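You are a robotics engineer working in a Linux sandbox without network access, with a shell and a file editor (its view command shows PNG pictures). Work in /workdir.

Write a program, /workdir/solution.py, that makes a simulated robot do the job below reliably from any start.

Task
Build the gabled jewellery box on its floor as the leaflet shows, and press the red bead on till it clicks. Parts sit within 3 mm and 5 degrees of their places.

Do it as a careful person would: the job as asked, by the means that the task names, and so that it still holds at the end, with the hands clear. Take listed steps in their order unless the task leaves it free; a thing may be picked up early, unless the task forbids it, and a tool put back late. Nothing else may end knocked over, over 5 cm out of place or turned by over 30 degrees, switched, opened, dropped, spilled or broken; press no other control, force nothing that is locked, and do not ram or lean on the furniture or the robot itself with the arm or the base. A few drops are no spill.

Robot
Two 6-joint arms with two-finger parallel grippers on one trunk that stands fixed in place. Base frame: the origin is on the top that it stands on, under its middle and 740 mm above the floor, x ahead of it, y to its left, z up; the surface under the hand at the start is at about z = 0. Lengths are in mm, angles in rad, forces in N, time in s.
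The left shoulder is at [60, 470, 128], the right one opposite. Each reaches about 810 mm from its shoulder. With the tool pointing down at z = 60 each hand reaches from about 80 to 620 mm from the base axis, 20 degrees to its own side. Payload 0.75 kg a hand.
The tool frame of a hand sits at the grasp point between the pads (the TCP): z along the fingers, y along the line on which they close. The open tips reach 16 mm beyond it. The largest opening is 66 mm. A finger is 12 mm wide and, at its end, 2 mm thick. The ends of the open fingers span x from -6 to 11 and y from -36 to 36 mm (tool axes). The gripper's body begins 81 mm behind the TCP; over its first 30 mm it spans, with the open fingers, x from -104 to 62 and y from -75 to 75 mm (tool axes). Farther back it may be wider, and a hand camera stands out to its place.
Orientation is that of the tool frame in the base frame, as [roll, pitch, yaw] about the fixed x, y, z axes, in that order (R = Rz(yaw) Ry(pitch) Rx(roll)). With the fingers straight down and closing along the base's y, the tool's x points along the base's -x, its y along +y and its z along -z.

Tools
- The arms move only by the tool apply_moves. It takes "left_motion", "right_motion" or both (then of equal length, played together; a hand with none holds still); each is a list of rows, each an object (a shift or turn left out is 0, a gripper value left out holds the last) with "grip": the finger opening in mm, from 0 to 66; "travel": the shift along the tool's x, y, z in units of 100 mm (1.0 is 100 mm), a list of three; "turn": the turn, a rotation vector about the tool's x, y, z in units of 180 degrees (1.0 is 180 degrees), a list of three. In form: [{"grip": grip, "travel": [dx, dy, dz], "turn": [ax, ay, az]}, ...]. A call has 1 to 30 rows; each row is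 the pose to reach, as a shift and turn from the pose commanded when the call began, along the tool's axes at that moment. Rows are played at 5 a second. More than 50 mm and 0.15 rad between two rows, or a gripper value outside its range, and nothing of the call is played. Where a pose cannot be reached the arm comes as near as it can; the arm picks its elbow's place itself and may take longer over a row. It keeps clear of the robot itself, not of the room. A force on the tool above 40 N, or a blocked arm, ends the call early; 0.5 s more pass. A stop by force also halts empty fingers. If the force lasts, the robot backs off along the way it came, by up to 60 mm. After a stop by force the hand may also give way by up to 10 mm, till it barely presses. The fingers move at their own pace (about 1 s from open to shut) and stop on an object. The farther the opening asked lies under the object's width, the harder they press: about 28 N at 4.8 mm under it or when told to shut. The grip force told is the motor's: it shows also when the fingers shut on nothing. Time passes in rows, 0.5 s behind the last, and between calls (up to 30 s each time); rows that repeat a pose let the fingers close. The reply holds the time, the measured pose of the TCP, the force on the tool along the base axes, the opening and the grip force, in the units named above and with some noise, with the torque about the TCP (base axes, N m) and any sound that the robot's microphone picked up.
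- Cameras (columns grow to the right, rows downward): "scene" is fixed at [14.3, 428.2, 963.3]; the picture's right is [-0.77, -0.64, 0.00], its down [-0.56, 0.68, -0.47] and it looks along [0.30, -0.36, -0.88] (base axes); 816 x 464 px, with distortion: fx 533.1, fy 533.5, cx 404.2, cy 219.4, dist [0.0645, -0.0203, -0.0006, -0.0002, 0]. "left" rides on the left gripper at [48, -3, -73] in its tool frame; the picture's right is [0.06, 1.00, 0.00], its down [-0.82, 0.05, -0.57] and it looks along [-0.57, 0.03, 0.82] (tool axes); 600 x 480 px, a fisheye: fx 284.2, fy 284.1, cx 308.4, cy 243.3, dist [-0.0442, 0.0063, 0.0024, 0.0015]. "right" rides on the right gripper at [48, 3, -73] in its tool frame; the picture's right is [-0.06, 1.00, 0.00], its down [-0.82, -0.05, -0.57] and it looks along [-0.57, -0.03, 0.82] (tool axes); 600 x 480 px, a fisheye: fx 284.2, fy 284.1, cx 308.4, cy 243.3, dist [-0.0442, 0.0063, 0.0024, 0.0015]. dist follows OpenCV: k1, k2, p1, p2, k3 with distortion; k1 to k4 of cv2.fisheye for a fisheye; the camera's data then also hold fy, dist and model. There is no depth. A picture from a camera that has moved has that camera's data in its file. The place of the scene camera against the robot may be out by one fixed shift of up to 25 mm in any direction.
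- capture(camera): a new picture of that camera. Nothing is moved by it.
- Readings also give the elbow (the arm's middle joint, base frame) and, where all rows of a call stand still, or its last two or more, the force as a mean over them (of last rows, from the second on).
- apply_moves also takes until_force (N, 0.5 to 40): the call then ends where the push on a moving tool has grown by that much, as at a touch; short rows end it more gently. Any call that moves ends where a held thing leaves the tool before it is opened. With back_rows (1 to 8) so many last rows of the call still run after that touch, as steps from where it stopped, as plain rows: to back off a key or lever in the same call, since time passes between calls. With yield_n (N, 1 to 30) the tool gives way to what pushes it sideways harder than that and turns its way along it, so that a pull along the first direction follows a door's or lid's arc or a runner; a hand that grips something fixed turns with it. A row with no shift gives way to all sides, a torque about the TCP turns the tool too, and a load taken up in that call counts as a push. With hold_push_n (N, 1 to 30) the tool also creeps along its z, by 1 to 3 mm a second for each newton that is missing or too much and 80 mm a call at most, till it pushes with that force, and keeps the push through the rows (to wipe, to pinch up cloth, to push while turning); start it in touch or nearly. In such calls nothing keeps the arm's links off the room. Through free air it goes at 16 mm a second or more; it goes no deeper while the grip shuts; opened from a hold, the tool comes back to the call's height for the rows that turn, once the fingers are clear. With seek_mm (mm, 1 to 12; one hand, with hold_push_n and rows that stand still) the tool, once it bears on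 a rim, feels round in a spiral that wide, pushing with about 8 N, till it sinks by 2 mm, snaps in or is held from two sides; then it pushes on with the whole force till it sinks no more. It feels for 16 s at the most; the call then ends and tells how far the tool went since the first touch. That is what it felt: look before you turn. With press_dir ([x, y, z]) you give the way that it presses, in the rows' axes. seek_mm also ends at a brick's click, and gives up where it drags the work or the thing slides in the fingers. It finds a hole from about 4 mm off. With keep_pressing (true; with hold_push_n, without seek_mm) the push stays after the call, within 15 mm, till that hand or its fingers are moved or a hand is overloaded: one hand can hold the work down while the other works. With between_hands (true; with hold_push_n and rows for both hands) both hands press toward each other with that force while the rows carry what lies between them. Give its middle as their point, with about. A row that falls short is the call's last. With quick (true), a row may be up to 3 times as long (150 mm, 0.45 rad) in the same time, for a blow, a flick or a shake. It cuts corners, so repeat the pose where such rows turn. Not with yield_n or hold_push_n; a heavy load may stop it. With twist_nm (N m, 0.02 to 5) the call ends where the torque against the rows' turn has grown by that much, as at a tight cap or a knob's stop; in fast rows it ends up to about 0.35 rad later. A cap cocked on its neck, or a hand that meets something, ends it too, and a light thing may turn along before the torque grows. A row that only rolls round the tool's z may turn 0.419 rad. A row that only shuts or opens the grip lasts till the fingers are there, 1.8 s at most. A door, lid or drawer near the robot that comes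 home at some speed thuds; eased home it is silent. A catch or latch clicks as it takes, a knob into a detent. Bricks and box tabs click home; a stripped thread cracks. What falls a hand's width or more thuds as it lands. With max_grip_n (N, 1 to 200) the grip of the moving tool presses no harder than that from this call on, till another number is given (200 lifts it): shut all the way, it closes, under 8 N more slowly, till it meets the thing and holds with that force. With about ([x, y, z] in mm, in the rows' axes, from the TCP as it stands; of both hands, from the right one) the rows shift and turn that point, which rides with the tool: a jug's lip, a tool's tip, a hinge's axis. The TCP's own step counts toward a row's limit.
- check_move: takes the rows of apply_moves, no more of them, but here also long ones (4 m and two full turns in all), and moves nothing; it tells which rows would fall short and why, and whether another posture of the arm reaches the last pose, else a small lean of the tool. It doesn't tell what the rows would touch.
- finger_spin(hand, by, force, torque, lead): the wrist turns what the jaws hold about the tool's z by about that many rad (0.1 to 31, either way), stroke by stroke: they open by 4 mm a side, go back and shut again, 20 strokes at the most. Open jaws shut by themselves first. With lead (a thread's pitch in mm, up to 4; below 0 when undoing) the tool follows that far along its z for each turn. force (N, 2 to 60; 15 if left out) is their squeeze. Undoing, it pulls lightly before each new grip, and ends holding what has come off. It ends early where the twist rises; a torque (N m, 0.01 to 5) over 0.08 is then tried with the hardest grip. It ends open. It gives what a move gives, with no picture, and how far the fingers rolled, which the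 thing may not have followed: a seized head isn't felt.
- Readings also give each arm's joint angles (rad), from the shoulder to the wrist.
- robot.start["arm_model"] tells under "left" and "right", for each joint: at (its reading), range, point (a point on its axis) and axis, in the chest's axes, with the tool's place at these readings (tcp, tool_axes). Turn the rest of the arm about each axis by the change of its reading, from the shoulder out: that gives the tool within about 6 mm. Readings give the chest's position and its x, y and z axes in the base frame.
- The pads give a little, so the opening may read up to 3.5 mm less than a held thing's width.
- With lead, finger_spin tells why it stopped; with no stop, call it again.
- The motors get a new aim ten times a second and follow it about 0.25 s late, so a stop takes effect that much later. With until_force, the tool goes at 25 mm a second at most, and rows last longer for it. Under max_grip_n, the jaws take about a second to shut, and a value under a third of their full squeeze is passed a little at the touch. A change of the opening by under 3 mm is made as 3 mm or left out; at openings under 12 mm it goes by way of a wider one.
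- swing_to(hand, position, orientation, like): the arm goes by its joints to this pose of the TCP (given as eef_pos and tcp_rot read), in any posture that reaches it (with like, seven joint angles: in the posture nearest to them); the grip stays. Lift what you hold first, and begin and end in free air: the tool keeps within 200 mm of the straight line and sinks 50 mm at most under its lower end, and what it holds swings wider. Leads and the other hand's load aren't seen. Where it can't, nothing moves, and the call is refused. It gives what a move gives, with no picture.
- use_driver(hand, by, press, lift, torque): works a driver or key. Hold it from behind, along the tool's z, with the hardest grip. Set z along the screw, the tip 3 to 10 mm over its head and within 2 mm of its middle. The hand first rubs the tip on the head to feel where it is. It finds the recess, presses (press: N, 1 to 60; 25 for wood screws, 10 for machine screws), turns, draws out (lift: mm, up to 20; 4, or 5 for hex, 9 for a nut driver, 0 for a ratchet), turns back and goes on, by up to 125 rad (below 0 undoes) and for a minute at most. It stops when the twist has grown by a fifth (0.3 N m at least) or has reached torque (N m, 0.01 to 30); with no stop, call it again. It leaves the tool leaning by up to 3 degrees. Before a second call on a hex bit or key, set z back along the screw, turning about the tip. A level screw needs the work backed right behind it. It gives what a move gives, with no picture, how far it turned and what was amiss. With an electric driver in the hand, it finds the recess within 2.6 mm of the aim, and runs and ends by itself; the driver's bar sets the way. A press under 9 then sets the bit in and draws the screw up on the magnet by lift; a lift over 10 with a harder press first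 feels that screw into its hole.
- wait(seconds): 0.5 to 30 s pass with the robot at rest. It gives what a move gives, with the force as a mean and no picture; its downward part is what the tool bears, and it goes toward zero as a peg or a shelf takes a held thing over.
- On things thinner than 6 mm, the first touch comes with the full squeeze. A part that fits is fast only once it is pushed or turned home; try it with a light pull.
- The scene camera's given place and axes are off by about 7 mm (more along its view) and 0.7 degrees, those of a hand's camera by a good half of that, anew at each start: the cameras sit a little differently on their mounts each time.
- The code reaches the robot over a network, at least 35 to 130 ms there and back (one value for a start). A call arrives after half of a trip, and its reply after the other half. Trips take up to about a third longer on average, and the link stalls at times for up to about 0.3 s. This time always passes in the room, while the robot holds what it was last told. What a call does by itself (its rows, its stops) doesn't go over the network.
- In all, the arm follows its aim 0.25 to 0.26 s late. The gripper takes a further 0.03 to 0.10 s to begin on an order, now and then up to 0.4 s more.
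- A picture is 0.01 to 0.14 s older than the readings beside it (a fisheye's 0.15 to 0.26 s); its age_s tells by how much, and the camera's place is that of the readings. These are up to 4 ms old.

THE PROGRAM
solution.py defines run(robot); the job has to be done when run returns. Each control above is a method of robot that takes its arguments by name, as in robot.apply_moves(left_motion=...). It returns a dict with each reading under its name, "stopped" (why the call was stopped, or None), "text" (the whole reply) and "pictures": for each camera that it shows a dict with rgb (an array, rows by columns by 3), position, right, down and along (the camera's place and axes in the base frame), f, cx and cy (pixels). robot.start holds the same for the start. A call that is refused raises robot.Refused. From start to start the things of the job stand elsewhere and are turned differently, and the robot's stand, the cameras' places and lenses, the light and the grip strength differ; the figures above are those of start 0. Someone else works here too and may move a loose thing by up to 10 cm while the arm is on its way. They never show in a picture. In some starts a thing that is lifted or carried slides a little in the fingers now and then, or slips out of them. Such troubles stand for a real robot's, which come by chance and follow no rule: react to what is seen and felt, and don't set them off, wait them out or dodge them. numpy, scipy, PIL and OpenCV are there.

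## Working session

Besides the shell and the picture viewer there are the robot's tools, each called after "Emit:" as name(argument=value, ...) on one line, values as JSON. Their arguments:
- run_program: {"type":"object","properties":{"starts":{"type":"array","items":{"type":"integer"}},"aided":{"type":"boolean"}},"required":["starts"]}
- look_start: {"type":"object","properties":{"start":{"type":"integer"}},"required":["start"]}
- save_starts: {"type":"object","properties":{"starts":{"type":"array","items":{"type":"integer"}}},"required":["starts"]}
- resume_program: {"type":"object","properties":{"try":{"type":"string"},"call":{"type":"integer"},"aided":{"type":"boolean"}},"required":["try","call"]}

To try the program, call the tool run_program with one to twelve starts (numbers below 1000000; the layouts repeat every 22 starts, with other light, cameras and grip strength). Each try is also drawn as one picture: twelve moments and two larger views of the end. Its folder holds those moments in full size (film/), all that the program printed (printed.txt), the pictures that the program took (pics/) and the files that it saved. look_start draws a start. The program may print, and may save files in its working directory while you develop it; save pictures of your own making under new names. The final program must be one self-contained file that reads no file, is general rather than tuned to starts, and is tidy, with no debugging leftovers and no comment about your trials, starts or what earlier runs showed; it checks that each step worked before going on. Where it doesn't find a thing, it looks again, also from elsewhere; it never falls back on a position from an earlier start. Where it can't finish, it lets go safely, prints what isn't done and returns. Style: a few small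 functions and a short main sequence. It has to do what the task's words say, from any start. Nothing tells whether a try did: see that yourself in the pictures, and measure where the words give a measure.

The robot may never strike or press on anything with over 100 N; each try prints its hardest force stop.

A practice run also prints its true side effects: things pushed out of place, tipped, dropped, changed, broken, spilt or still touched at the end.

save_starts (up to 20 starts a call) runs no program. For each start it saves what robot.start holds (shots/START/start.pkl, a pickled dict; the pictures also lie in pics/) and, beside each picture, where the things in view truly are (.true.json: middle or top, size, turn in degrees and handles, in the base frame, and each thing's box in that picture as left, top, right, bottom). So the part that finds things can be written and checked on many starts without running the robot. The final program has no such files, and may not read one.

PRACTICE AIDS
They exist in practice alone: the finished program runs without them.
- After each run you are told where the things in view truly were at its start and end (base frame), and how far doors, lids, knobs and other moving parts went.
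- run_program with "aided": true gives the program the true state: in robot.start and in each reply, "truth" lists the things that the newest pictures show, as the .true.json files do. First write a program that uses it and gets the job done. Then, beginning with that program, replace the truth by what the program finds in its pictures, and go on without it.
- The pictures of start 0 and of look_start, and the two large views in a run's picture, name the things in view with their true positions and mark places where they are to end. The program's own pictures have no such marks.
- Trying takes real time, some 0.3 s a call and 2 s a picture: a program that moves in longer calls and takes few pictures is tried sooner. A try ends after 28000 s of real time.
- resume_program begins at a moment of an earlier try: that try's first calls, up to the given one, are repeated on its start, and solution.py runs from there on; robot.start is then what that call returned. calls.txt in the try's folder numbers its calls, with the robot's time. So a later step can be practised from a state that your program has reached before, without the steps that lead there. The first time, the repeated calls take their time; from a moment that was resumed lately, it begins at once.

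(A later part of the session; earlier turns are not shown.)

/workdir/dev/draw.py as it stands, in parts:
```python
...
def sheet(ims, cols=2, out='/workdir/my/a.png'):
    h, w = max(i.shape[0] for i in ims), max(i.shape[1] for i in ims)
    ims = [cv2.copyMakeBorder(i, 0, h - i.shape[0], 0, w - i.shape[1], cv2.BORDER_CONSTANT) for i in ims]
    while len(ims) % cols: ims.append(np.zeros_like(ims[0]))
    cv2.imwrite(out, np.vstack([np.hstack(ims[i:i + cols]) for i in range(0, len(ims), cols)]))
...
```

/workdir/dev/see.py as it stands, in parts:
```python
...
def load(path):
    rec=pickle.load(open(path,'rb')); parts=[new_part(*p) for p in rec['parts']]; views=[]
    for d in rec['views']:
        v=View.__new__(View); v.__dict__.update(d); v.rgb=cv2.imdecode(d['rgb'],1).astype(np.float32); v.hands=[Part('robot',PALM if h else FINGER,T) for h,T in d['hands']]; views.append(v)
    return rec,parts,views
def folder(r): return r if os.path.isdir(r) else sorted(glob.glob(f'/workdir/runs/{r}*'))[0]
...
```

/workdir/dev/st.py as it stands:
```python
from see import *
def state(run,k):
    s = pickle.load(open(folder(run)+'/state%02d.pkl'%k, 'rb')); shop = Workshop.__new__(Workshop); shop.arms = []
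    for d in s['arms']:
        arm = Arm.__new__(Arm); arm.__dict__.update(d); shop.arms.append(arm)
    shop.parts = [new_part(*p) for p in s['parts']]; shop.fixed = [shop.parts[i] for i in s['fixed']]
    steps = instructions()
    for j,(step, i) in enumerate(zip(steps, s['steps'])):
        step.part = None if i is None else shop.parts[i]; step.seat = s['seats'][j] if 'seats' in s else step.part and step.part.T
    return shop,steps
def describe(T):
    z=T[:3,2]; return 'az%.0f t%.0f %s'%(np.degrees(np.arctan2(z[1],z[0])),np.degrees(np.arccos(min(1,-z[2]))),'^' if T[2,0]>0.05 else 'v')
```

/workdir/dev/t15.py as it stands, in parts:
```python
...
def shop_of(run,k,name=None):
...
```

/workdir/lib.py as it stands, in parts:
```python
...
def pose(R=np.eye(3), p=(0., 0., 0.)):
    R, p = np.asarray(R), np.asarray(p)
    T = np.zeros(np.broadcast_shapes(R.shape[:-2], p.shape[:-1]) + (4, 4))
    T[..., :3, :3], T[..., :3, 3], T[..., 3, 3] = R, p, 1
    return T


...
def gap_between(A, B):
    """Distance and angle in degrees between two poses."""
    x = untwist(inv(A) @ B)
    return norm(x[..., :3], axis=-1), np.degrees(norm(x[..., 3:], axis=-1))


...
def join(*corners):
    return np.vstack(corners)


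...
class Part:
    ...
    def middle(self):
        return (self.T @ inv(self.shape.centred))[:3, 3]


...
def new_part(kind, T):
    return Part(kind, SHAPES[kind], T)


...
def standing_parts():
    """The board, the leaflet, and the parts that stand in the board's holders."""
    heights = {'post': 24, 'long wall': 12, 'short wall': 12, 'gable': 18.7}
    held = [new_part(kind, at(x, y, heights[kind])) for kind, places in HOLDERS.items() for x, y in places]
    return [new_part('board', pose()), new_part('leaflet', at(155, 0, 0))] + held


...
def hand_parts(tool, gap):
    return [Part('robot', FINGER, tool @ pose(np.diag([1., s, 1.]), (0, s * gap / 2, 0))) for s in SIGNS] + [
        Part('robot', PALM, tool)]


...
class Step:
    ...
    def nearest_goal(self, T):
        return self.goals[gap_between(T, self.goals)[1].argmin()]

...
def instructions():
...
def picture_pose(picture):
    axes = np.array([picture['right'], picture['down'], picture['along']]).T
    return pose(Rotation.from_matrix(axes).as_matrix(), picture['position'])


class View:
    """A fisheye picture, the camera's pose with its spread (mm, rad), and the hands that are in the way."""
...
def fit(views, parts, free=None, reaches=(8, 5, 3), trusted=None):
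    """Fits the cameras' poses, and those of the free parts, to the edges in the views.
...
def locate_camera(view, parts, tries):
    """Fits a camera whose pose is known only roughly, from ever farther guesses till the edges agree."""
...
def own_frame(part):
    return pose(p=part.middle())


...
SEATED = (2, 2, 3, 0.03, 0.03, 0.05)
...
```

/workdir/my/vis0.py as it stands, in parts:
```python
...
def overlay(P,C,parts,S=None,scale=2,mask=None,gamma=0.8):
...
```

Emit:
run_program(starts=[20,21,46,47,49,50])

```text
start 20: the program ran to its end; ended at 1289 s after 1043 calls; force stops 0; side effects: none; picture: runs/050_start20/film.png
truly, at the start (base frame, mm): grooved post middle [434.0, 312.0, 60.0], turned -90.0 degrees; grooved post middle [376.0, 312.0, 60.0], turned -90.0 degrees; grooved post middle [318.0, 312.0, 60.0], turned -90.0 degrees; grooved post middle [260.0, 312.0, 60.0], turned -90.0 degrees; long wall middle [264.0, -275.0, 50.0], turned -90.0 degrees; short wall middle [264.0, -422.0, 50.0], turned -90.0 degrees; long wall middle [206.0, -275.0, 50.0], turned -90.0 degrees; short wall middle [206.0, -422.0, 50.0], turned -90.0 degrees; ring insert middle [403.0, -272.0, 38.0], turned -11.0 degrees; eaves frame middle [412.0, 170.0, 24.0], turned -90.0 degrees; pointed gable middle [334.0, -422.0, 45.0], turned -90.0 degrees; pointed gable middle [409.0, -422.0, 45.0], turned -90.0 degrees; roof panel middle [303.0, 170.0, 25.0], turned -90.0 degrees; roof panel middle [122.0, 139.0, 19.0], turned -75.0 degrees; ridge beam middle [128.0, -141.0, 18.0], turned 23.0 degrees; ridge bead middle [162.0, 312.0, 8.0], turned 135.0 degrees
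truly, at the end (base frame, mm): grooved post middle [381.0, 10.0, 64.0], turned 0.0 degrees; grooved post middle [298.0, 10.0, 64.0], turned 91.0 degrees; grooved post middle [298.0, -150.0, 64.0], turned -180.0 degrees; grooved post middle [380.0, -150.0, 64.0], turned -90.0 degrees; short wall middle [340.0, 10.0, 66.0], turned -180.0 degrees; long wall middle [298.0, -71.0, 66.0], turned -90.0 degrees; short wall middle [339.0, -150.0, 66.0], turned 0.0 degrees; eaves frame middle [339.0, -70.0, 116.0], turned -90.0 degrees; pointed gable middle [339.0, -133.0, 137.0], turned 180.0 degrees; pointed gable middle [340.0, -9.0, 137.0], turned 180.0 degrees; roof panel middle [374.0, -71.0, 143.0], turned 90.0 degrees; roof panel middle [305.0, -71.0, 143.0], turned -90.0 degrees; ridge beam middle [339.0, -71.0, 170.0], turned 89.0 degrees; ridge bead middle [339.0, -71.0, 179.0], turned -105.0 degrees; beech block middle [234.0, -645.0, 14.0], turned -90.0 degrees; stain bottle middle [114.0, -632.0, 39.0], turned -90.0 degrees
The box is built and its bead is pressed on.

start 21: the program ran to its end; ended at 1320 s after 995 calls; force stops 0; side effects: none; picture: runs/050_start21/film.png
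truly, at the start (base frame, mm): grooved post middle [434.0, 312.0, 60.0], turned -90.0 degrees; grooved post middle [376.0, 312.0, 60.0], turned -90.0 degrees; grooved post middle [318.0, 312.0, 60.0], turned -90.0 degrees; grooved post middle [260.0, 312.0, 60.0], turned -90.0 degrees; long wall middle [264.0, -275.0, 50.0], turned -90.0 degrees; short wall middle [264.0, -422.0, 50.0], turned -90.0 degrees; long wall middle [206.0, -275.0, 50.0], turned -90.0 degrees; short wall middle [206.0, -422.0, 50.0], turned -90.0 degrees; ring insert middle [401.0, -289.0, 38.0], turned -2.0 degrees; eaves frame middle [412.0, 170.0, 24.0], turned -90.0 degrees; pointed gable middle [334.0, -422.0, 45.0], turned -90.0 degrees; pointed gable middle [409.0, -422.0, 45.0], turned -90.0 degrees; roof panel middle [303.0, 170.0, 25.0], turned -90.0 degrees; roof panel middle [166.0, 150.0, 24.0], turned 47.0 degrees; ridge beam middle [113.0, -255.0, 11.0], turned 62.0 degrees; ridge bead middle [163.0, 273.0, 8.0], turned 167.0 degrees
truly, at the end (base frame, mm): grooved post middle [299.0, 10.0, 64.0], turned 90.0 degrees; grooved post middle [298.0, -150.0, 64.0], turned 179.0 degrees; grooved post middle [380.0, -150.0, 64.0], turned -90.0 degrees; long wall middle [299.0, -70.0, 66.0], turned -90.0 degrees; short wall middle [339.0, -150.0, 66.0], turned -1.0 degrees; eaves frame middle [339.0, -71.0, 116.0], turned -90.0 degrees; pointed gable middle [339.0, -133.0, 137.0], turned 0.0 degrees; pointed gable middle [340.0, -9.0, 137.0], turned 180.0 degrees; roof panel middle [374.0, -72.0, 143.0], turned 90.0 degrees; roof panel middle [304.0, -71.0, 143.0], turned -90.0 degrees; ridge beam middle [339.0, -71.0, 170.0], turned 90.0 degrees; ridge bead middle [339.0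, -71.0, 179.0], turned 106.0 degrees; beech block middle [234.0, -645.0, 14.0], turned -90.0 degrees; stain bottle middle [114.0, -632.0, 39.0], turned -90.0 degrees; wax brush middle [119.0, -712.0, 45.0], turned -90.0 degrees; burnisher middle [39.0, -632.0, 39.0], turned -90.0 degrees
The box is built and its bead is pressed on.

start 46: the program ran to its end; ended at 1283 s after 1031 calls; force stops 0; side effects: none; picture: runs/050_start46/film.png
truly, at the start (base frame, mm): grooved post middle [434.0, 312.0, 60.0], turned -90.0 degrees; grooved post middle [376.0, 312.0, 60.0], turned -90.0 degrees; grooved post middle [318.0, 312.0, 60.0], turned -90.0 degrees; grooved post middle [260.0, 312.0, 60.0], turned -90.0 degrees; long wall middle [264.0, -275.0, 50.0], turned -90.0 degrees; short wall middle [264.0, -422.0, 50.0], turned -90.0 degrees; long wall middle [206.0, -275.0, 50.0], turned -90.0 degrees; short wall middle [206.0, -422.0, 50.0], turned -90.0 degrees; ring insert middle [416.0, -275.0, 38.0], turned -90.0 degrees; eaves frame middle [412.0, 170.0, 24.0], turned -90.0 degrees; pointed gable middle [334.0, -422.0, 45.0], turned -90.0 degrees; pointed gable middle [409.0, -422.0, 45.0], turned -90.0 degrees; roof panel middle [303.0, 170.0, 25.0], turned -90.0 degrees; roof panel middle [198.0, 184.0, 25.0], turned 100.0 degrees; ridge beam middle [167.0, -72.0, 21.0], turned -54.0 degrees; ridge bead middle [253.0, 23.0, 20.0], turned 99.0 degrees
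truly, at the end (base frame, mm): grooved post middle [380.0, 10.0, 64.0], turned 0.0 degrees; grooved post middle [299.0, 10.0, 64.0], turned 90.0 degrees; grooved post middle [298.0, -150.0, 64.0], turned 180.0 degrees; grooved post middle [380.0, -150.0, 64.0], turned -90.0 degrees; short wall middle [339.0, 10.0, 66.0], turned 0.0 degrees; long wall middle [299.0, -71.0, 66.0], turned -90.0 degrees; short wall middle [338.0, -151.0, 66.0], turned 0.0 degrees; eaves frame middle [339.0, -71.0, 116.0], turned -90.0 degrees; pointed gable middle [340.0, -133.0, 137.0], turned -180.0 degrees; pointed gable middle [339.0, -9.0, 137.0], turned 0.0 degrees; roof panel middle [374.0, -71.0, 143.0], turned 90.0 degrees; roof panel middle [305.0, -71.0, 143.0], turned -90.0 degrees; ridge beam middle [339.0, -71.0, 170.0], turned -90.0 degrees; ridge bead middle [339.0, -71.0, 179.0], turned -169.0 degrees; beech block middle [234.0, -645.0, 14.0], turned -90.0 degrees; stain bottle middle [114.0, -632.0, 39.0], turned -90.0 degrees
The box is built and its bead is pressed on.

start 47: the program ran to its end; ended at 1439 s after 1078 calls; force stops 0; side effects: none; picture: runs/050_start47/film.png
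truly, at the start (base frame, mm): grooved post middle [434.0, 312.0, 60.0], turned -90.0 degrees; grooved post middle [376.0, 312.0, 60.0], turned -90.0 degrees; grooved post middle [318.0, 312.0, 60.0], turned -90.0 degrees; grooved post middle [260.0, 312.0, 60.0], turned -90.0 degrees; long wall middle [264.0, -275.0, 50.0], turned -90.0 degrees; short wall middle [264.0, -422.0, 50.0], turned -90.0 degrees; long wall middle [206.0, -275.0, 50.0], turned -90.0 degrees; short wall middle [206.0, -422.0, 50.0], turned -90.0 degrees; ring insert middle [384.0, -286.0, 38.0], turned 25.0 degrees; eaves frame middle [412.0, 170.0, 24.0], turned -90.0 degrees; pointed gable middle [334.0, -422.0, 45.0], turned -90.0 degrees; pointed gable middle [409.0, -422.0, 45.0], turned -90.0 degrees; roof panel middle [303.0, 170.0, 25.0], turned -90.0 degrees; roof panel middle [148.0, 235.0, 22.0], turned 10.0 degrees; ridge beam middle [173.0, -29.0, 22.0], turned 167.0 degrees; ridge bead middle [133.0, 68.0, 8.0], turned 86.0 degrees
truly, at the end (base frame, mm): grooved post middle [381.0, 9.0, 64.0], turned 0.0 degrees; grooved post middle [299.0, 10.0, 64.0], turned 90.0 degrees; grooved post middle [298.0, -151.0, 64.0], turned 179.0 degrees; grooved post middle [380.0, -151.0, 64.0], turned -90.0 degrees; short wall middle [340.0, 10.0, 66.0], turned -1.0 degrees; long wall middle [298.0, -70.0, 66.0], turned -90.0 degrees; short wall middle [340.0, -151.0, 66.0], turned 0.0 degrees; eaves frame middle [339.0, -71.0, 116.0], turned -91.0 degrees; pointed gable middle [339.0, -133.0, 137.0], turned -1.0 degrees; pointed gable middle [341.0, -9.0, 137.0], turned -1.0 degrees; roof panel middle [374.0, -73.0, 143.0], turned 89.0 degrees; roof panel middle [305.0, -72.0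, 143.0], turned -91.0 degrees; ridge beam middle [339.0, -71.0, 170.0], turned 89.0 degrees; ridge bead middle [339.0, -71.0, 179.0], turned 19.0 degrees; beech block middle [234.0, -645.0, 14.0], turned -90.0 degrees; stain bottle middle [114.0, -632.0, 39.0], turned -90.0 degrees
The box is built and its bead is pressed on.

start 49: the program ran to its end; ended at 1356 s after 1085 calls; force stops 0; side effects: none; picture: runs/050_start49/film.png
truly, at the start (base frame, mm): grooved post middle [434.0, 312.0, 60.0], turned -90.0 degrees; grooved post middle [376.0, 312.0, 60.0], turned -90.0 degrees; grooved post middle [318.0, 312.0, 60.0], turned -90.0 degrees; grooved post middle [260.0, 312.0, 60.0], turned -90.0 degrees; long wall middle [264.0, -275.0, 50.0], turned -90.0 degrees; short wall middle [264.0, -422.0, 50.0], turned -90.0 degrees; long wall middle [206.0, -275.0, 50.0], turned -90.0 degrees; short wall middle [206.0, -422.0, 50.0], turned -90.0 degrees; ring insert middle [394.0, -281.0, 38.0], turned 28.0 degrees; eaves frame middle [412.0, 170.0, 24.0], turned -90.0 degrees; pointed gable middle [334.0, -422.0, 45.0], turned -90.0 degrees; pointed gable middle [409.0, -422.0, 45.0], turned -90.0 degrees; roof panel middle [303.0, 170.0, 25.0], turned -90.0 degrees; roof panel middle [154.0, 212.0, 22.0], turned -118.0 degrees; ridge beam middle [186.0, -6.0, 23.0], turned -29.0 degrees; ridge bead middle [219.0, 339.0, 20.0], turned -80.0 degrees
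truly, at the end (base frame, mm): grooved post middle [380.0, 10.0, 64.0], turned 0.0 degrees; grooved post middle [298.0, 10.0, 64.0], turned 90.0 degrees; grooved post middle [298.0, -151.0, 64.0], turned 180.0 degrees; grooved post middle [380.0, -151.0, 64.0], turned -90.0 degrees; short wall middle [339.0, 10.0, 66.0], turned 0.0 degrees; long wall middle [298.0, -71.0, 66.0], turned -90.0 degrees; short wall middle [338.0, -151.0, 66.0], turned 0.0 degrees; eaves frame middle [339.0, -71.0, 116.0], turned -90.0 degrees; pointed gable middle [340.0, -133.0, 137.0], turned 180.0 degrees; roof panel middle [374.0, -72.0, 143.0], turned 90.0 degrees; roof panel middle [305.0, -72.0, 143.0], turned -90.0 degrees; ridge beam middle [340.0, -69.0, 170.0], turned -90.0 degrees; ridge bead middle [340.0, -69.0, 179.0], turned -49.0 degrees; beech block middle [234.0, -645.0, 14.0], turned -90.0 degrees; stain bottle middle [114.0, -632.0, 39.0], turned -90.0 degrees; wax brush middle [119.0, -712.0, 45.0], turned -90.0 degrees
The box is built and its bead is pressed on.

start 50: the program ran to its end; ended at 1301 s after 1023 calls; force stops 0; side effects: none; picture: runs/050_start50/film.png
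truly, at the start (base frame, mm): grooved post middle [434.0, 312.0, 60.0], turned -90.0 degrees; grooved post middle [376.0, 312.0, 60.0], turned -90.0 degrees; grooved post middle [318.0, 312.0, 60.0], turned -90.0 degrees; grooved post middle [260.0, 312.0, 60.0], turned -90.0 degrees; long wall middle [264.0, -275.0, 50.0], turned -90.0 degrees; short wall middle [264.0, -422.0, 50.0], turned -90.0 degrees; long wall middle [206.0, -275.0, 50.0], turned -90.0 degrees; short wall middle [206.0, -422.0, 50.0], turned -90.0 degrees; ring insert middle [385.0, -255.0, 38.0], turned 105.0 degrees; eaves frame middle [412.0, 170.0, 24.0], turned -90.0 degrees; pointed gable middle [334.0, -422.0, 45.0], turned -90.0 degrees; pointed gable middle [409.0, -422.0, 45.0], turned -90.0 degrees; roof panel middle [303.0, 170.0, 25.0], turned -90.0 degrees; roof panel middle [123.0, 65.0, 18.0], turned -102.0 degrees; ridge beam middle [153.0, -183.0, 17.0], turned 76.0 degrees; ridge bead middle [249.0, 107.0, 20.0], turned 20.0 degrees
truly, at the end (base frame, mm): grooved post middle [380.0, 11.0, 64.0], turned -2.0 degrees; grooved post middle [298.0, 10.0, 64.0], turned 87.0 degrees; grooved post middle [298.0, -150.0, 64.0], turned 179.0 degrees; grooved post middle [380.0, -150.0, 64.0], turned -91.0 degrees; short wall middle [339.0, 10.0, 66.0], turned 1.0 degrees; long wall middle [298.0, -70.0, 66.0], turned -90.0 degrees; short wall middle [339.0, -150.0, 66.0], turned 0.0 degrees; eaves frame middle [339.0, -70.0, 116.0], turned -90.0 degrees; pointed gable middle [340.0, -132.0, 137.0], turned 0.0 degrees; roof panel middle [305.0, -70.0, 143.0], turned -90.0 degrees; roof panel middle [374.0, -70.0, 143.0], turned 90.0 degrees; ridge beam middle [340.0, -69.0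, 170.0], turned 90.0 degrees; ridge bead middle [340.0, -69.0, 179.0], turned 19.0 degrees; beech block middle [234.0, -645.0, 14.0], turned -90.0 degrees; stain bottle middle [114.0, -632.0, 39.0], turned -90.0 degrees; wax brush middle [119.0, -712.0, 45.0], turned -90.0 degrees
The box is built and its bead is pressed on.
```

```bash
cd /workdir && cmp solution.py old/clean_i.py && echo same && ls runs | tail -8; for s in 20 21 46 47 49 50; do grep -c -i -E "snap|click" runs/050_start$s/calls.txt; done; tail -3 runs/050_start20/calls.txt
```

```text
same
049_start37
049_start44
050_start20
050_start21
050_start46
050_start47
050_start49
050_start50
0
0
0
0
0
0
1039 1286.0 s wait
1040 1286.0 s capture
1041 1289.0 s swing_to
```

View /workdir/runs/050_start47/film.png

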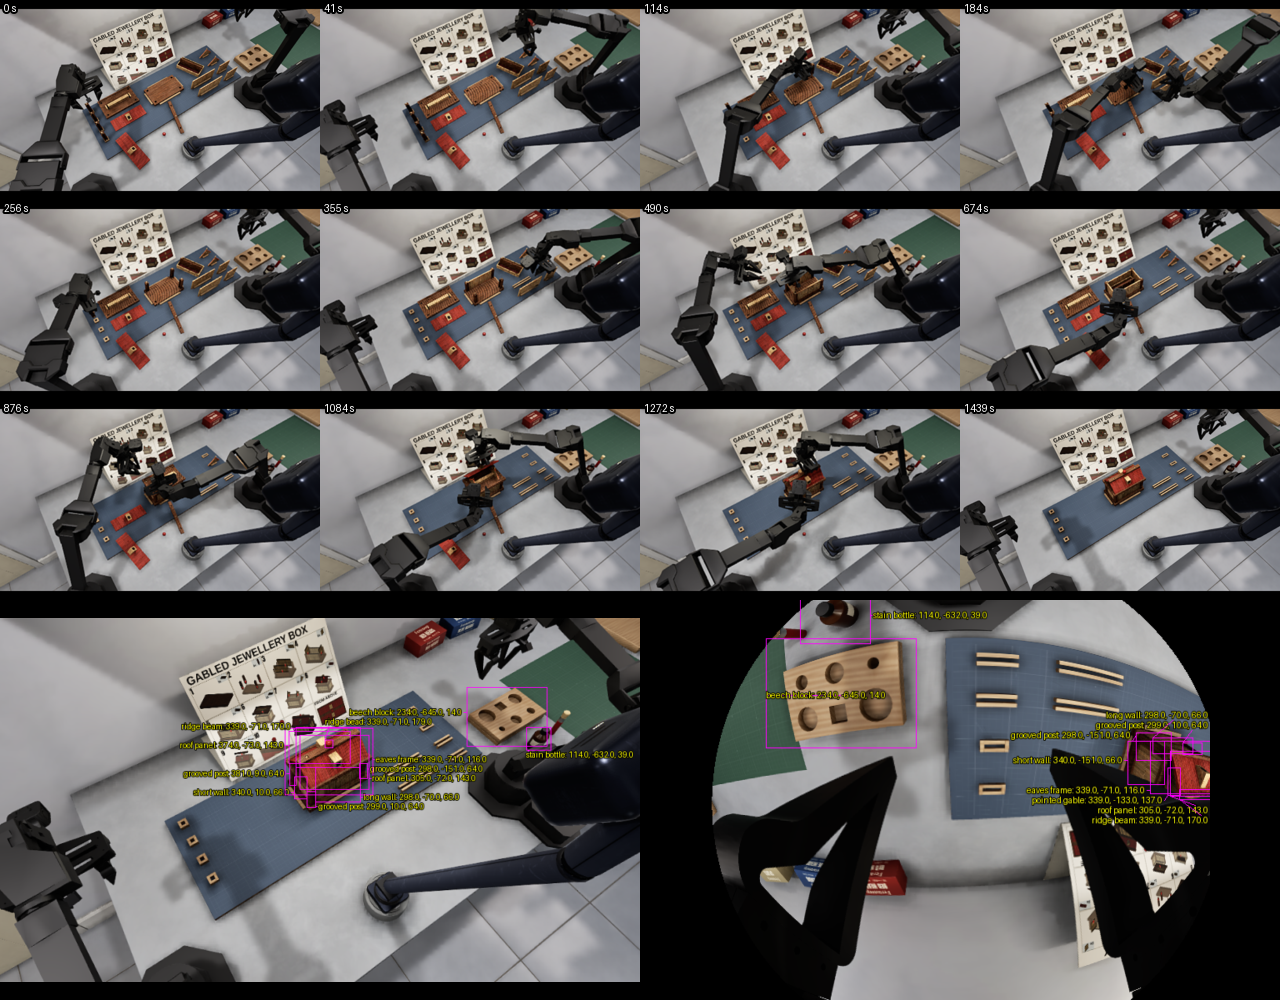

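```bash
cd /workdir && cat dev/t60.py; ls runs/050_start47 runs/050_start47/film runs/049_start37 | grep -v "^v[0-9]" | head -70; ls runs/050_start47/pics | wc -l; ls runs/050_start47/pics | tail -12
```

```text
"""fitted offsets from nominal of the seated parts, in the states after some steps"""
from t15 import *
import glob
for run in sys.argv[1:]:
    print(run)
    for k in (10,12,14,15,16):
        shop,steps=shop_of(run,k); out=[]
        P=np.mean([(s.part.T-s.nearest_goal(s.part.T))[:2,3] for s in steps[:4]],0); out.append('posts %4.1f %4.1f'%tuple(P))
        for s in steps[8:k]:
            G=s.nearest_goal(s.part.T); d=s.part.middle()-new_part(s.kind,G).middle(); out.append('%s %4.1f %4.1f'%(s.kind[:4],*d[:2]))
        print('  ',k,' | '.join(out))
runs/049_start37:
act0738.pkl
act0750.pkl
act0968.pkl
calls.txt
film
film.png
log.txt
pics
printed.txt
solution.py
state00.pkl
state01.pkl
state02.pkl
state03.pkl
state04.pkl
state05.pkl
state06.pkl
state07.pkl
state08.pkl
state09.pkl
state10.pkl
state11.pkl
state12.pkl
state13.pkl
state14.pkl
state15.pkl
state16.pkl
survey001.pkl

runs/050_start47:
calls.txt
film
film.png
pics
printed.txt
solution.py

runs/050_start47/film:
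00_0s.png
01_41s.png
02_114s.png
03_184s.png
04_256s.png
05_355s.png
06_490s.png
07_674s.png
08_876s.png
09_1084s.png
10_1272s.png
11_1439s.png
796
988_left.json
988_left.png
991_right.json
991_right.png
992_left.json
992_left.png
995_right.json
995_right.png
996_left.json
996_left.png
999_right.json
999_right.png
```

```bash
cd /workdir/dev && export OMP_NUM_THREADS=1 && cat > t60.py <<'E'
"""fitted offsets from nominal of the seated parts, in the states after some steps"""
from t15 import *
import glob
for run in sys.argv[1:]:
    out=[run]
    try:
      for k,js in ((4,()),(10,(9,)),(11,(9,)),(12,(9,)),(13,(9,12)),(14,(9,13)),(15,(10,11,14))):
        shop,steps=shop_of(run,k)
        if k in (4,10): out.append('P %4.1f'%np.mean([(s.part.T-s.nearest_goal(s.part.T))[1,3] for s in steps[:4]],0))
        for s in [steps[j] for j in js]:
            G=s.nearest_goal(s.part.T); d=s.part.middle()-new_part(s.kind,G).middle(); out.append('%s %4.1f'%(s.kind[:2],d[1]))
    except Exception as e: pass
    print(' | '.join(out))
E
python3 t60.py $(cd ../runs; ls -d 044_* 047_* 048_* 049_*) 2>&1 | grep start | cut -c1-200
```

```text
044_start27 | P -0.1 | P -0.1 | fr -0.3 | fr -0.4 | fr -0.2 | fr -0.1 | pa -0.4 | fr -0.2 | pa  0.8 | ga -0.5 | ga  0.1 | be -0.5
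044_start28 | P -0.1 | P -0.2 | fr -0.8 | fr -0.7 | fr -0.9 | fr -0.5 | pa -1.2 | fr -0.7 | pa -0.2 | ga -1.1 | ga -0.9 | be -1.8
044_start29 | P -0.2 | P -0.2 | fr -0.6 | fr -0.8 | fr -1.1 | fr -1.1 | pa -1.9 | fr -1.2 | pa -1.7 | ga -1.2 | ga -1.2 | be -0.7
044_start30 | P -0.0 | P -0.0 | fr -0.3 | fr -0.4 | fr -0.4 | fr -0.1 | pa -0.5 | fr -0.4 | pa  0.0 | ga -0.6 | ga  0.1 | be -0.3
044_start31 | P  0.1 | P  0.1 | fr -0.7 | fr -0.6 | fr -1.0 | fr -0.8 | pa -1.0 | fr -0.8 | pa -1.3 | ga -0.8 | ga -0.4 | be -0.4
044_start32 | P -0.0 | P -0.0 | fr -0.9 | fr -0.7 | fr -0.7 | fr -0.7 | pa -1.4 | fr -0.8 | pa -0.1 | ga -1.0 | ga -0.8 | be -0.9
047_start33 | P -0.1 | P -0.1 | fr -0.3 | fr  0.2 | fr  0.2 | fr  0.2 | pa -0.1 | fr  0.1 | pa  0.2 | ga  0.2 | ga -0.3 | be -0.9
047_start35 | P -0.0 | P -0.0 | fr -0.5 | fr -0.8 | fr -0.6 | fr -0.5 | pa -0.7 | fr -0.5 | pa  0.1 | ga -0.6 | ga -0.6 | be -0.5
047_start36 | P -0.1 | P -0.1 | fr -0.9 | fr -0.8 | fr -0.5 | fr -0.8 | pa -1.0 | fr -0.4 | pa -0.9 | ga -1.2 | ga -1.2 | be -1.0
047_start37 | P -0.2 | P -0.2 | fr -0.6 | fr -0.1 | fr -0.2 | fr -0.3 | pa -0.5 | fr -0.5 | pa -0.6 | ga -0.3 | ga -0.3 | be -0.6
047_start38 | P -0.3 | P -0.3 | fr  0.1 | fr  0.6 | fr  0.4 | fr  0.6 | pa -0.7 | fr  0.4 | pa  0.3 | ga -0.1 | ga  0.8 | be -0.6
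047_start39 | P -0.3 | P -0.3 | fr -0.4 | fr  0.4 | fr  0.2 | fr -0.1 | pa -0.3 | fr  0.0 | pa  0.0 | ga  0.0 | ga -0.0 | be -0.8
047_start40 | P -0.1 | P -0.1 | fr -0.1 | fr -0.3 | fr -0.2 | fr -0.4 | pa -1.4 | fr -0.4 | pa -0.6 | ga -0.7 | ga -0.4 | be -0.8
047_start41 | P -0.1 | P -0.1 | fr -0.9 | fr -1.1 | fr -1.1 | fr -1.1 | pa -1.9 | fr -1.2 | pa -0.9 | ga -1.2 | ga -1.2 | be -1.6
048_start44 | P  0.2 | P  0.2 | fr -0.4 | fr -0.5 | fr -0.3 | fr -0.2 | pa -0.6 | fr -0.3 | pa  0.2 | ga -0.2 | ga -0.2 | be -0.8
048_start45 | P -0.1 | P -0.1 | fr -0.6 | fr -0.5 | fr -0.5 | fr -0.7 | pa -0.9 | fr -0.8 | pa -0.8 | ga -1.1 | ga -0.3 | be -1.2
048_start48 | P  0.0 | P  0.0 | fr -0.4 | fr -0.2 | fr -0.4 | fr -0.4 | pa -1.3 | fr -0.4 | pa -1.1 | ga -0.6 | ga -0.3 | be -1.3
048_start52 | P -0.3 | P -0.3 | fr -1.4 | fr -1.2 | fr -1.4 | fr -1.5 | pa -1.4 | fr -1.1 | pa -0.9 | ga -1.5 | ga -1.9 | be -1.4
048_start56 | P -0.2 | P -0.2 | fr -0.9 | fr -0.5 | fr -0.7 | fr -0.8 | pa -0.8 | fr -0.9 | pa -0.8 | ga -1.0 | ga -0.6 | be -1.4
049_start33 | P  0.2 | P  0.2 | fr -0.1 | fr -0.3 | fr -0.6 | fr -0.2 | pa -0.1 | fr  0.0 | pa -0.1 | ga -0.7 | ga -0.3 | be -1.2
049_start37 | P  0.2 | P  0.2 | fr -0.5 | fr -0.7 | fr -0.6 | fr -0.5 | pa -1.2 | fr -0.2 | pa -0.8 | ga -0.8 | ga -0.6 | be -0.4
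049_start44 | P  0.2 | P  0.2 | fr -0.4 | fr -0.8 | fr -0.7 | fr -0.9 | pa -0.8 | fr -0.7 | pa -0.7 | ga -1.0 | ga -0.9 | be -0.8
```

```bash
cd /workdir && ls shots | head -3; ls shots/0/pics; python3 - <<'E'
import json,glob
f=sorted(glob.glob('/workdir/shots/0/pics/*.true.json'))[0]
d=json.load(open(f)); print(json.dumps(d)[:1500])
E
```

```text
0
1
10
000_left.json
000_left.png
000_left.true.json
000_right.json
000_right.png
000_right.true.json
000_scene.json
000_scene.png
000_scene.true.json
{"time_s": 0.0, "things": [{"name": "grooved post", "centre": [434.0, 312.0, 60.0], "size": [16.0, 16.0, 94.0], "yaw": -90.0, "tilt": 0, "foot_top_z": [13.0, 107.0], "box": [198, 144, 230, 178]}, {"name": "grooved post", "centre": [376.0, 312.0, 60.0], "size": [16.0, 16.0, 94.0], "yaw": -90.0, "tilt": 0, "foot_top_z": [13.0, 107.0], "box": [195, 103, 230, 129]}, {"name": "grooved post", "centre": [318.0, 312.0, 60.0], "size": [16.0, 16.0, 94.0], "yaw": -90.0, "tilt": 0, "foot_top_z": [13.0, 107.0], "box": [194, 56, 233, 79]}, {"name": "grooved post", "centre": [260.0, 312.0, 60.0], "size": [16.0, 16.0, 94.0], "yaw": -90.0, "tilt": 0, "foot_top_z": [13.0, 107.0], "box": [192, 5, 239, 38]}, {"name": "long wall", "centre": [264.0, -275.0, 50.0], "size": [150.0, 5.0, 75.0], "yaw": -90.0, "tilt": 0, "foot_top_z": [12.0, 87.0]}, {"name": "short wall", "centre": [264.0, -422.0, 50.0], "size": [72.0, 5.0, 75.0], "yaw": -90.0, "tilt": 0, "foot_top_z": [12.0, 87.0]}, {"name": "long wall", "centre": [206.0, -275.0, 50.0], "size": [150.0, 5.0, 75.0], "yaw": -90.0, "tilt": 0, "foot_top_z": [12.0, 87.0]}, {"name": "short wall", "centre": [206.0, -422.0, 50.0], "size": [72.0, 5.0, 75.0], "yaw": -90.0, "tilt": 0, "foot_top_z": [12.0, 87.0]}, {"name": "ring insert", "centre": [392.0, -269.0, 38.0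], "size": [141.0, 74.0, 52.0], "yaw": -17.0, "tilt": 0, "foot_top_z": [12.0, 64.0], "box": [1, 125, 26, 188]}, {"name": "eaves frame", "centre": [412.0, 170.0, 24.0], "size": [190.0, 114.0, 24.0], "y
```

```bash
cd /workdir && tail -75 runs/050_start47/calls.txt | awk '{printf "%s:%s ", $1, substr($4,1,2)}'; echo; ls runs/050_start47/pics | grep png | sort -n | tail -40 | tr '\n' ' '; cat runs/050_start47/pics/999_right.json; sed -n 1,30p dev/t15.py; cat dev/see.py | head -50
```

```text
1004:ap 1005:wa 1006:ca 1007:ca 1008:ap 1009:wa 1010:ca 1011:ca 1012:ap 1013:wa 1014:ca 1015:ca 1016:ap 1017:wa 1018:ca 1019:ca 1020:ap 1021:wa 1022:ca 1023:ca 1024:ap 1025:wa 1026:ca 1027:ca 1028:ap 1029:ap 1030:wa 1031:ca 1032:ca 1033:sw 1034:ap 1035:sw 1036:wa 1037:ca 1038:sw 1039:sw 1040:wa 1041:ca 1042:sw 1043:wa 1044:ca 1045:ap 1046:sw 1047:wa 1048:ca 1049:ap 1050:ap 1051:ap 1052:wa 1053:ap 1054:wa 1055:ap 1056:wa 1057:ap 1058:wa 1059:ap 1060:wa 1061:ap 1062:wa 1063:ap 1064:wa 1065:ap 1066:wa 1067:ap 1068:ap 1069:sw 1070:wa 1071:ca 1072:sw 1073:wa 1074:ca 1075:sw 1076:wa 1077:ca 1078:sw 
1004_left.png 1007_right.png 1008_left.png 1011_right.png 1012_left.png 1016_right.png 1017_left.png 1020_right.png 1021_left.png 1024_right.png 1025_left.png 1029_right.png 1030_left.png 1035_left.png 1038_left.png 1042_left.png 1048_right.png 1059_right.png 1060_left.png 1063_right.png 1064_left.png 1067_right.png 1068_left.png 1071_right.png 1072_left.png 1075_right.png 1076_left.png 1079_right.png 1080_left.png 1083_right.png 1084_left.png 1088_right.png 1089_left.png 1094_right.png 1098_right.png 1101_right.png 1105_right.png 1129_right.png 1132_right.png 1135_right.png {"position": [340.1, -15.7, 262.4], "right": [0.9895, -0.1287, 0.0656], "down": [-0.1422, -0.7883, 0.5986], "along": [-0.0253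, -0.6017, -0.7983], "f": 284.2, "cx": 308.4, "cy": 243.3, "fy": 284.1, "dist": [-0.0442, 0.0063, 0.0024, 0.0015], "model": "fisheye", "age_s": 0.194}from st import *
import importlib.util
def shop_of(run,k,name=None):
    s = pickle.load(open(folder(run)+'/'+(name or 'state%02d.pkl'%k), 'rb')); shop = Workshop.__new__(Workshop); shop.arms = []
    shop.parts = [new_part(*p) for p in s['parts']]; shop.fixed = [shop.parts[i] for i in s['fixed']]; shop.unsure=set(); shop.landmarks=shop.fixed
    for d in s['arms']:
        arm = Arm.__new__(Arm); arm.__dict__.update(dict(opening=66,setbacks=0,tries=[]),**d); shop.arms.append(arm); arm.load=None if arm.load is None else shop.parts[arm.load]
    steps = instructions()
    for j,(step, i) in enumerate(zip(steps, s['steps'])):
        step.part = None if i is None else shop.parts[i]; step.seat = s['seats'][j] if 'seats' in s else step.part and step.part.T
    return shop,steps
def show(p,shop):
    g=p.grasp
    return f"{p.purpose} {p.arm.side} from {'hand' if p.arm.load else 'OTHER' if shop.holder() else describe(p.part.T@g.start)} pad {apply(g.held,PAD[None])[0].round()} {'SCOOP %.0f'%gap_between(g.start,g.held)[1] if g.opening==SCOOP else ''} "+('' if p.goal is None else f"-> {new_part(p.part.kind,p.goal).middle().round()} {describe(p.goal@g.held)}")+f" c{p.cost:.2f}"
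if __name__=='__main__':
    for kind in PINCHES:
        t=time.time(); print(kind,len(usual_grasps(kind)),len(all_grasps(kind)),len(scoops(kind)),'%.1fs'%(time.time()-t))
    for k in range(16):
        shop,steps=shop_of(sys.argv[1],k); step=steps[k]; t=time.time()
        parts=[p for p in shop.parts if p.kind==step.kind and p not in shop.fixed]
        p=shop.plan(step,parts); t=time.time()-t
        can=[direct_plan([Holds(Room(a,shop.without(p.part)),p.part,usual_grasps(step.kind))],step.goals,step.depth+HOVER) for a in shop.arms]
        print(k,step.kind,show(p,shop),'%.1fs'%t,['%.1f'%c.cost if c else '-' for c in can])
from draw import *
import os
def load(path):
    rec=pickle.load(open(path,'rb')); parts=[new_part(*p) for p in rec['parts']]; views=[]
    for d in rec['views']:
        v=View.__new__(View); v.__dict__.update(d); v.rgb=cv2.imdecode(d['rgb'],1).astype(np.float32); v.hands=[Part('robot',PALM if h else FINGER,T) for h,T in d['hands']]; views.append(v)
    return rec,parts,views
def folder(r): return r if os.path.isdir(r) else sorted(glob.glob(f'/workdir/runs/{r}*'))[0]
if __name__=='__main__':
    o=dict(a.split('=') for a in sys.argv[2:] if '=' in a); ims=[]; R=float(o.get('r',110)); S=float(o.get('s',2))
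    for n in [a for a in sys.argv[2:] if '=' not in a]:
        rec,parts,views=load(folder(sys.argv[1])+'/v%03d.pkl'%int(n)); p=parts[rec['part']]
        for k,v in enumerate(views):
            if 'v' in o and k!=int(o['v']): continue
            c=v.pixels(apply(p.T,np.array([[0,0,float(o['z'])]])) if 'z' in o else p.middle()[None])[0]
            raw='raw' in o
            ims.append(overlay(v,[] if raw else parts,scale=S,hits='hits' in o,hands='hands' in o,crop=(c,R) if R else None,label=f'{n} {v.side}',gamma=float(o.get('g',0.7))))
    sheet(ims,int(o.get('c',2)))
```

```bash
cd /workdir/dev && export OMP_NUM_THREADS=1 && cat > t62.py <<'E'
"""offsets of the built parts against the board alone, from the pictures that a clean run took: t62.py RUN X0 pic..."""
from t15 import *
import json, glob
from PIL import Image
def pic_view(run, name, x0):
    d=json.load(open(f'{folder(run)}/pics/{name}.json')); d['rgb']=np.array(Image.open(f'{folder(run)}/pics/{name}.png').convert('RGB'))
    side=name.split('_')[1]; s=1 if side=='left' else -1
    mount=picture_pose(dict(right=[.06*s,1,0],down=[-.82,.05*s,-.57],along=[-.57,.03*s,.82],position=[48,-3*s,-73]))
    T=pose(p=(-x0,70,0))@picture_pose(d); v=View(d,T,(60,.1),hand_parts(T@inv(mount),66)); v.side=side; v.mount=mount; return v
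def built(n=16):
    steps=instructions(); parts=standing_parts()[:2]
    for s in steps[:n]: s.part=new_part(s.kind,s.goals[0]); s.seat=s.part.T; parts.append(s.part)
    return steps,parts
def report(steps,js):
    return ' | '.join('%s %4.1f %4.1f %4.1f %4.1fd'%(steps[j].kind[:3],*(steps[j].part.middle()-new_part(steps[j].kind,steps[j].nearest_goal(steps[j].part.T)).middle()),gap_between(steps[j].part.T,steps[j].nearest_goal(steps[j].part.T))[1]) for j in js)
def measure_run(run,names,x0=339,n=16):
    steps,parts=built(n); views=[pic_view(run,a,x0) for a in names]
    for v in views:
        locate_camera(v,parts,25); v.hands=hand_parts(v.T@inv(v.mount),66); v.expected=v.T; v.spread=np.repeat((3,.015),3)
    js=[j for j in (9,10,11,12,13,14,15) if j<n]
    for _ in range(2): q=fit(views,parts,{steps[j].part:(own_frame(steps[j].part),SEATED) for j in js},(8,5,3,3),parts[:2])
    return steps,parts,views,js,q
if __name__=='__main__':
    run=sys.argv[1]; o=dict(a.split('=') for a in sys.argv[2:] if '=' in a); names=[a for a in sys.argv[2:] if '=' not in a]
    names=names or [os.path.basename(f)[:-4] for f in sorted(glob.glob(folder(run)+'/pics/*.png'),key=lambda f:int(os.path.basename(f).split('_')[0]))[-3:]]
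    steps,parts,views,js,q=measure_run(run,names,float(o.get('x',339)),int(o.get('n',16)))
    print(run,['%.2f'%v.match for v in views],np.round(q,2)); print('  ',report(steps,js))
    sheet([overlay(v,parts,scale=1.2,hits=True,hands=False,crop=None,label=v.side,gamma=0.7) for v in views],2)
E
for s in 20 21 46 49 50 47; do python3 t62.py 050_start$s; done
```

```text
050_start20 ['0.87', '0.89', '0.81'] [0.86 0.   0.74 0.86 0.9  0.87 0.85]
   fra  0.1 -0.0  0.5  0.2d | gab  0.0  0.0  0.0  0.0d | gab -0.2 -0.4  0.3  0.6d | pan  0.8 -0.2  0.4  0.2d | pan -0.5 -0.8  0.4  0.7d | bea -0.1 -0.6  0.3  1.4d | bea -0.4 -0.5 -1.0  0.2d
050_start21 ['0.87', '0.84', '0.91'] [0.94 0.   0.   0.88 0.9  0.86 0.63]
   fra  0.1 -0.2  0.5  0.4d | gab  0.0  0.0  0.0  0.0d | gab  0.0  0.0  0.0  0.0d | pan  0.9 -1.0  1.0  0.8d | pan -0.5  0.1  0.6  0.5d | bea  0.1 -0.7  0.4  1.0d | bea -0.1 -0.8 -1.0  0.2d
050_start46 ['0.78', '0.80', '0.71'] [0.78 0.   0.   0.75 0.77 0.87 0.46]
   fra  0.2  0.3  0.5  0.1d | gab  0.0  0.0  0.0  0.0d | gab  0.0  0.0  0.0  0.0d | pan  0.6 -0.3  1.8  0.7d | pan -0.7  0.0  0.5  0.3d | bea -0.7  0.4  0.3  0.9d | bea -1.1  0.3 -0.9  0.2d
050_start49 ['0.76', '0.76', '0.75'] [0.78 0.   0.   0.75 0.79 0.85 0.54]
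   fra  0.0  0.1  0.2  0.3d | gab  0.0  0.0  0.0  0.0d | gab  0.0  0.0  0.0  0.0d | pan  0.6 -0.8  0.7  0.9d | pan -0.9 -0.5  0.2  0.4d | bea  0.1  2.2  0.1  1.4d | bea -0.1  2.0 -1.2  0.2d
050_start50 ['0.79', '0.80', '0.75'] [0.77 0.   0.   0.83 0.85 0.83 0.48]
   fra -0.1  0.6  0.2  0.2d | gab  0.0  0.0  0.0  0.0d | gab  0.0  0.0  0.0  0.0d | pan  0.6 -0.4  1.7  0.7d | pan -0.7 -0.0  0.2  1.0d | bea  0.8  1.5  0.3  1.1d | bea  0.6  1.6 -1.9  0.3d
050_start47 ['0.83', '0.87', '0.85'] [0.96 0.   0.   0.76 0.94 0.78 0.67]
   fra  0.4 -0.2  0.9  0.7d | gab  0.1  0.0  0.2  0.0d | gab  0.0  0.0  0.0  0.0d | pan  1.2 -1.2  0.7  1.1d | pan -0.1 -0.9  0.5  0.6d | bea  0.3  0.2  0.4  2.5d | bea -0.1 -0.0 -1.0  0.1d
```

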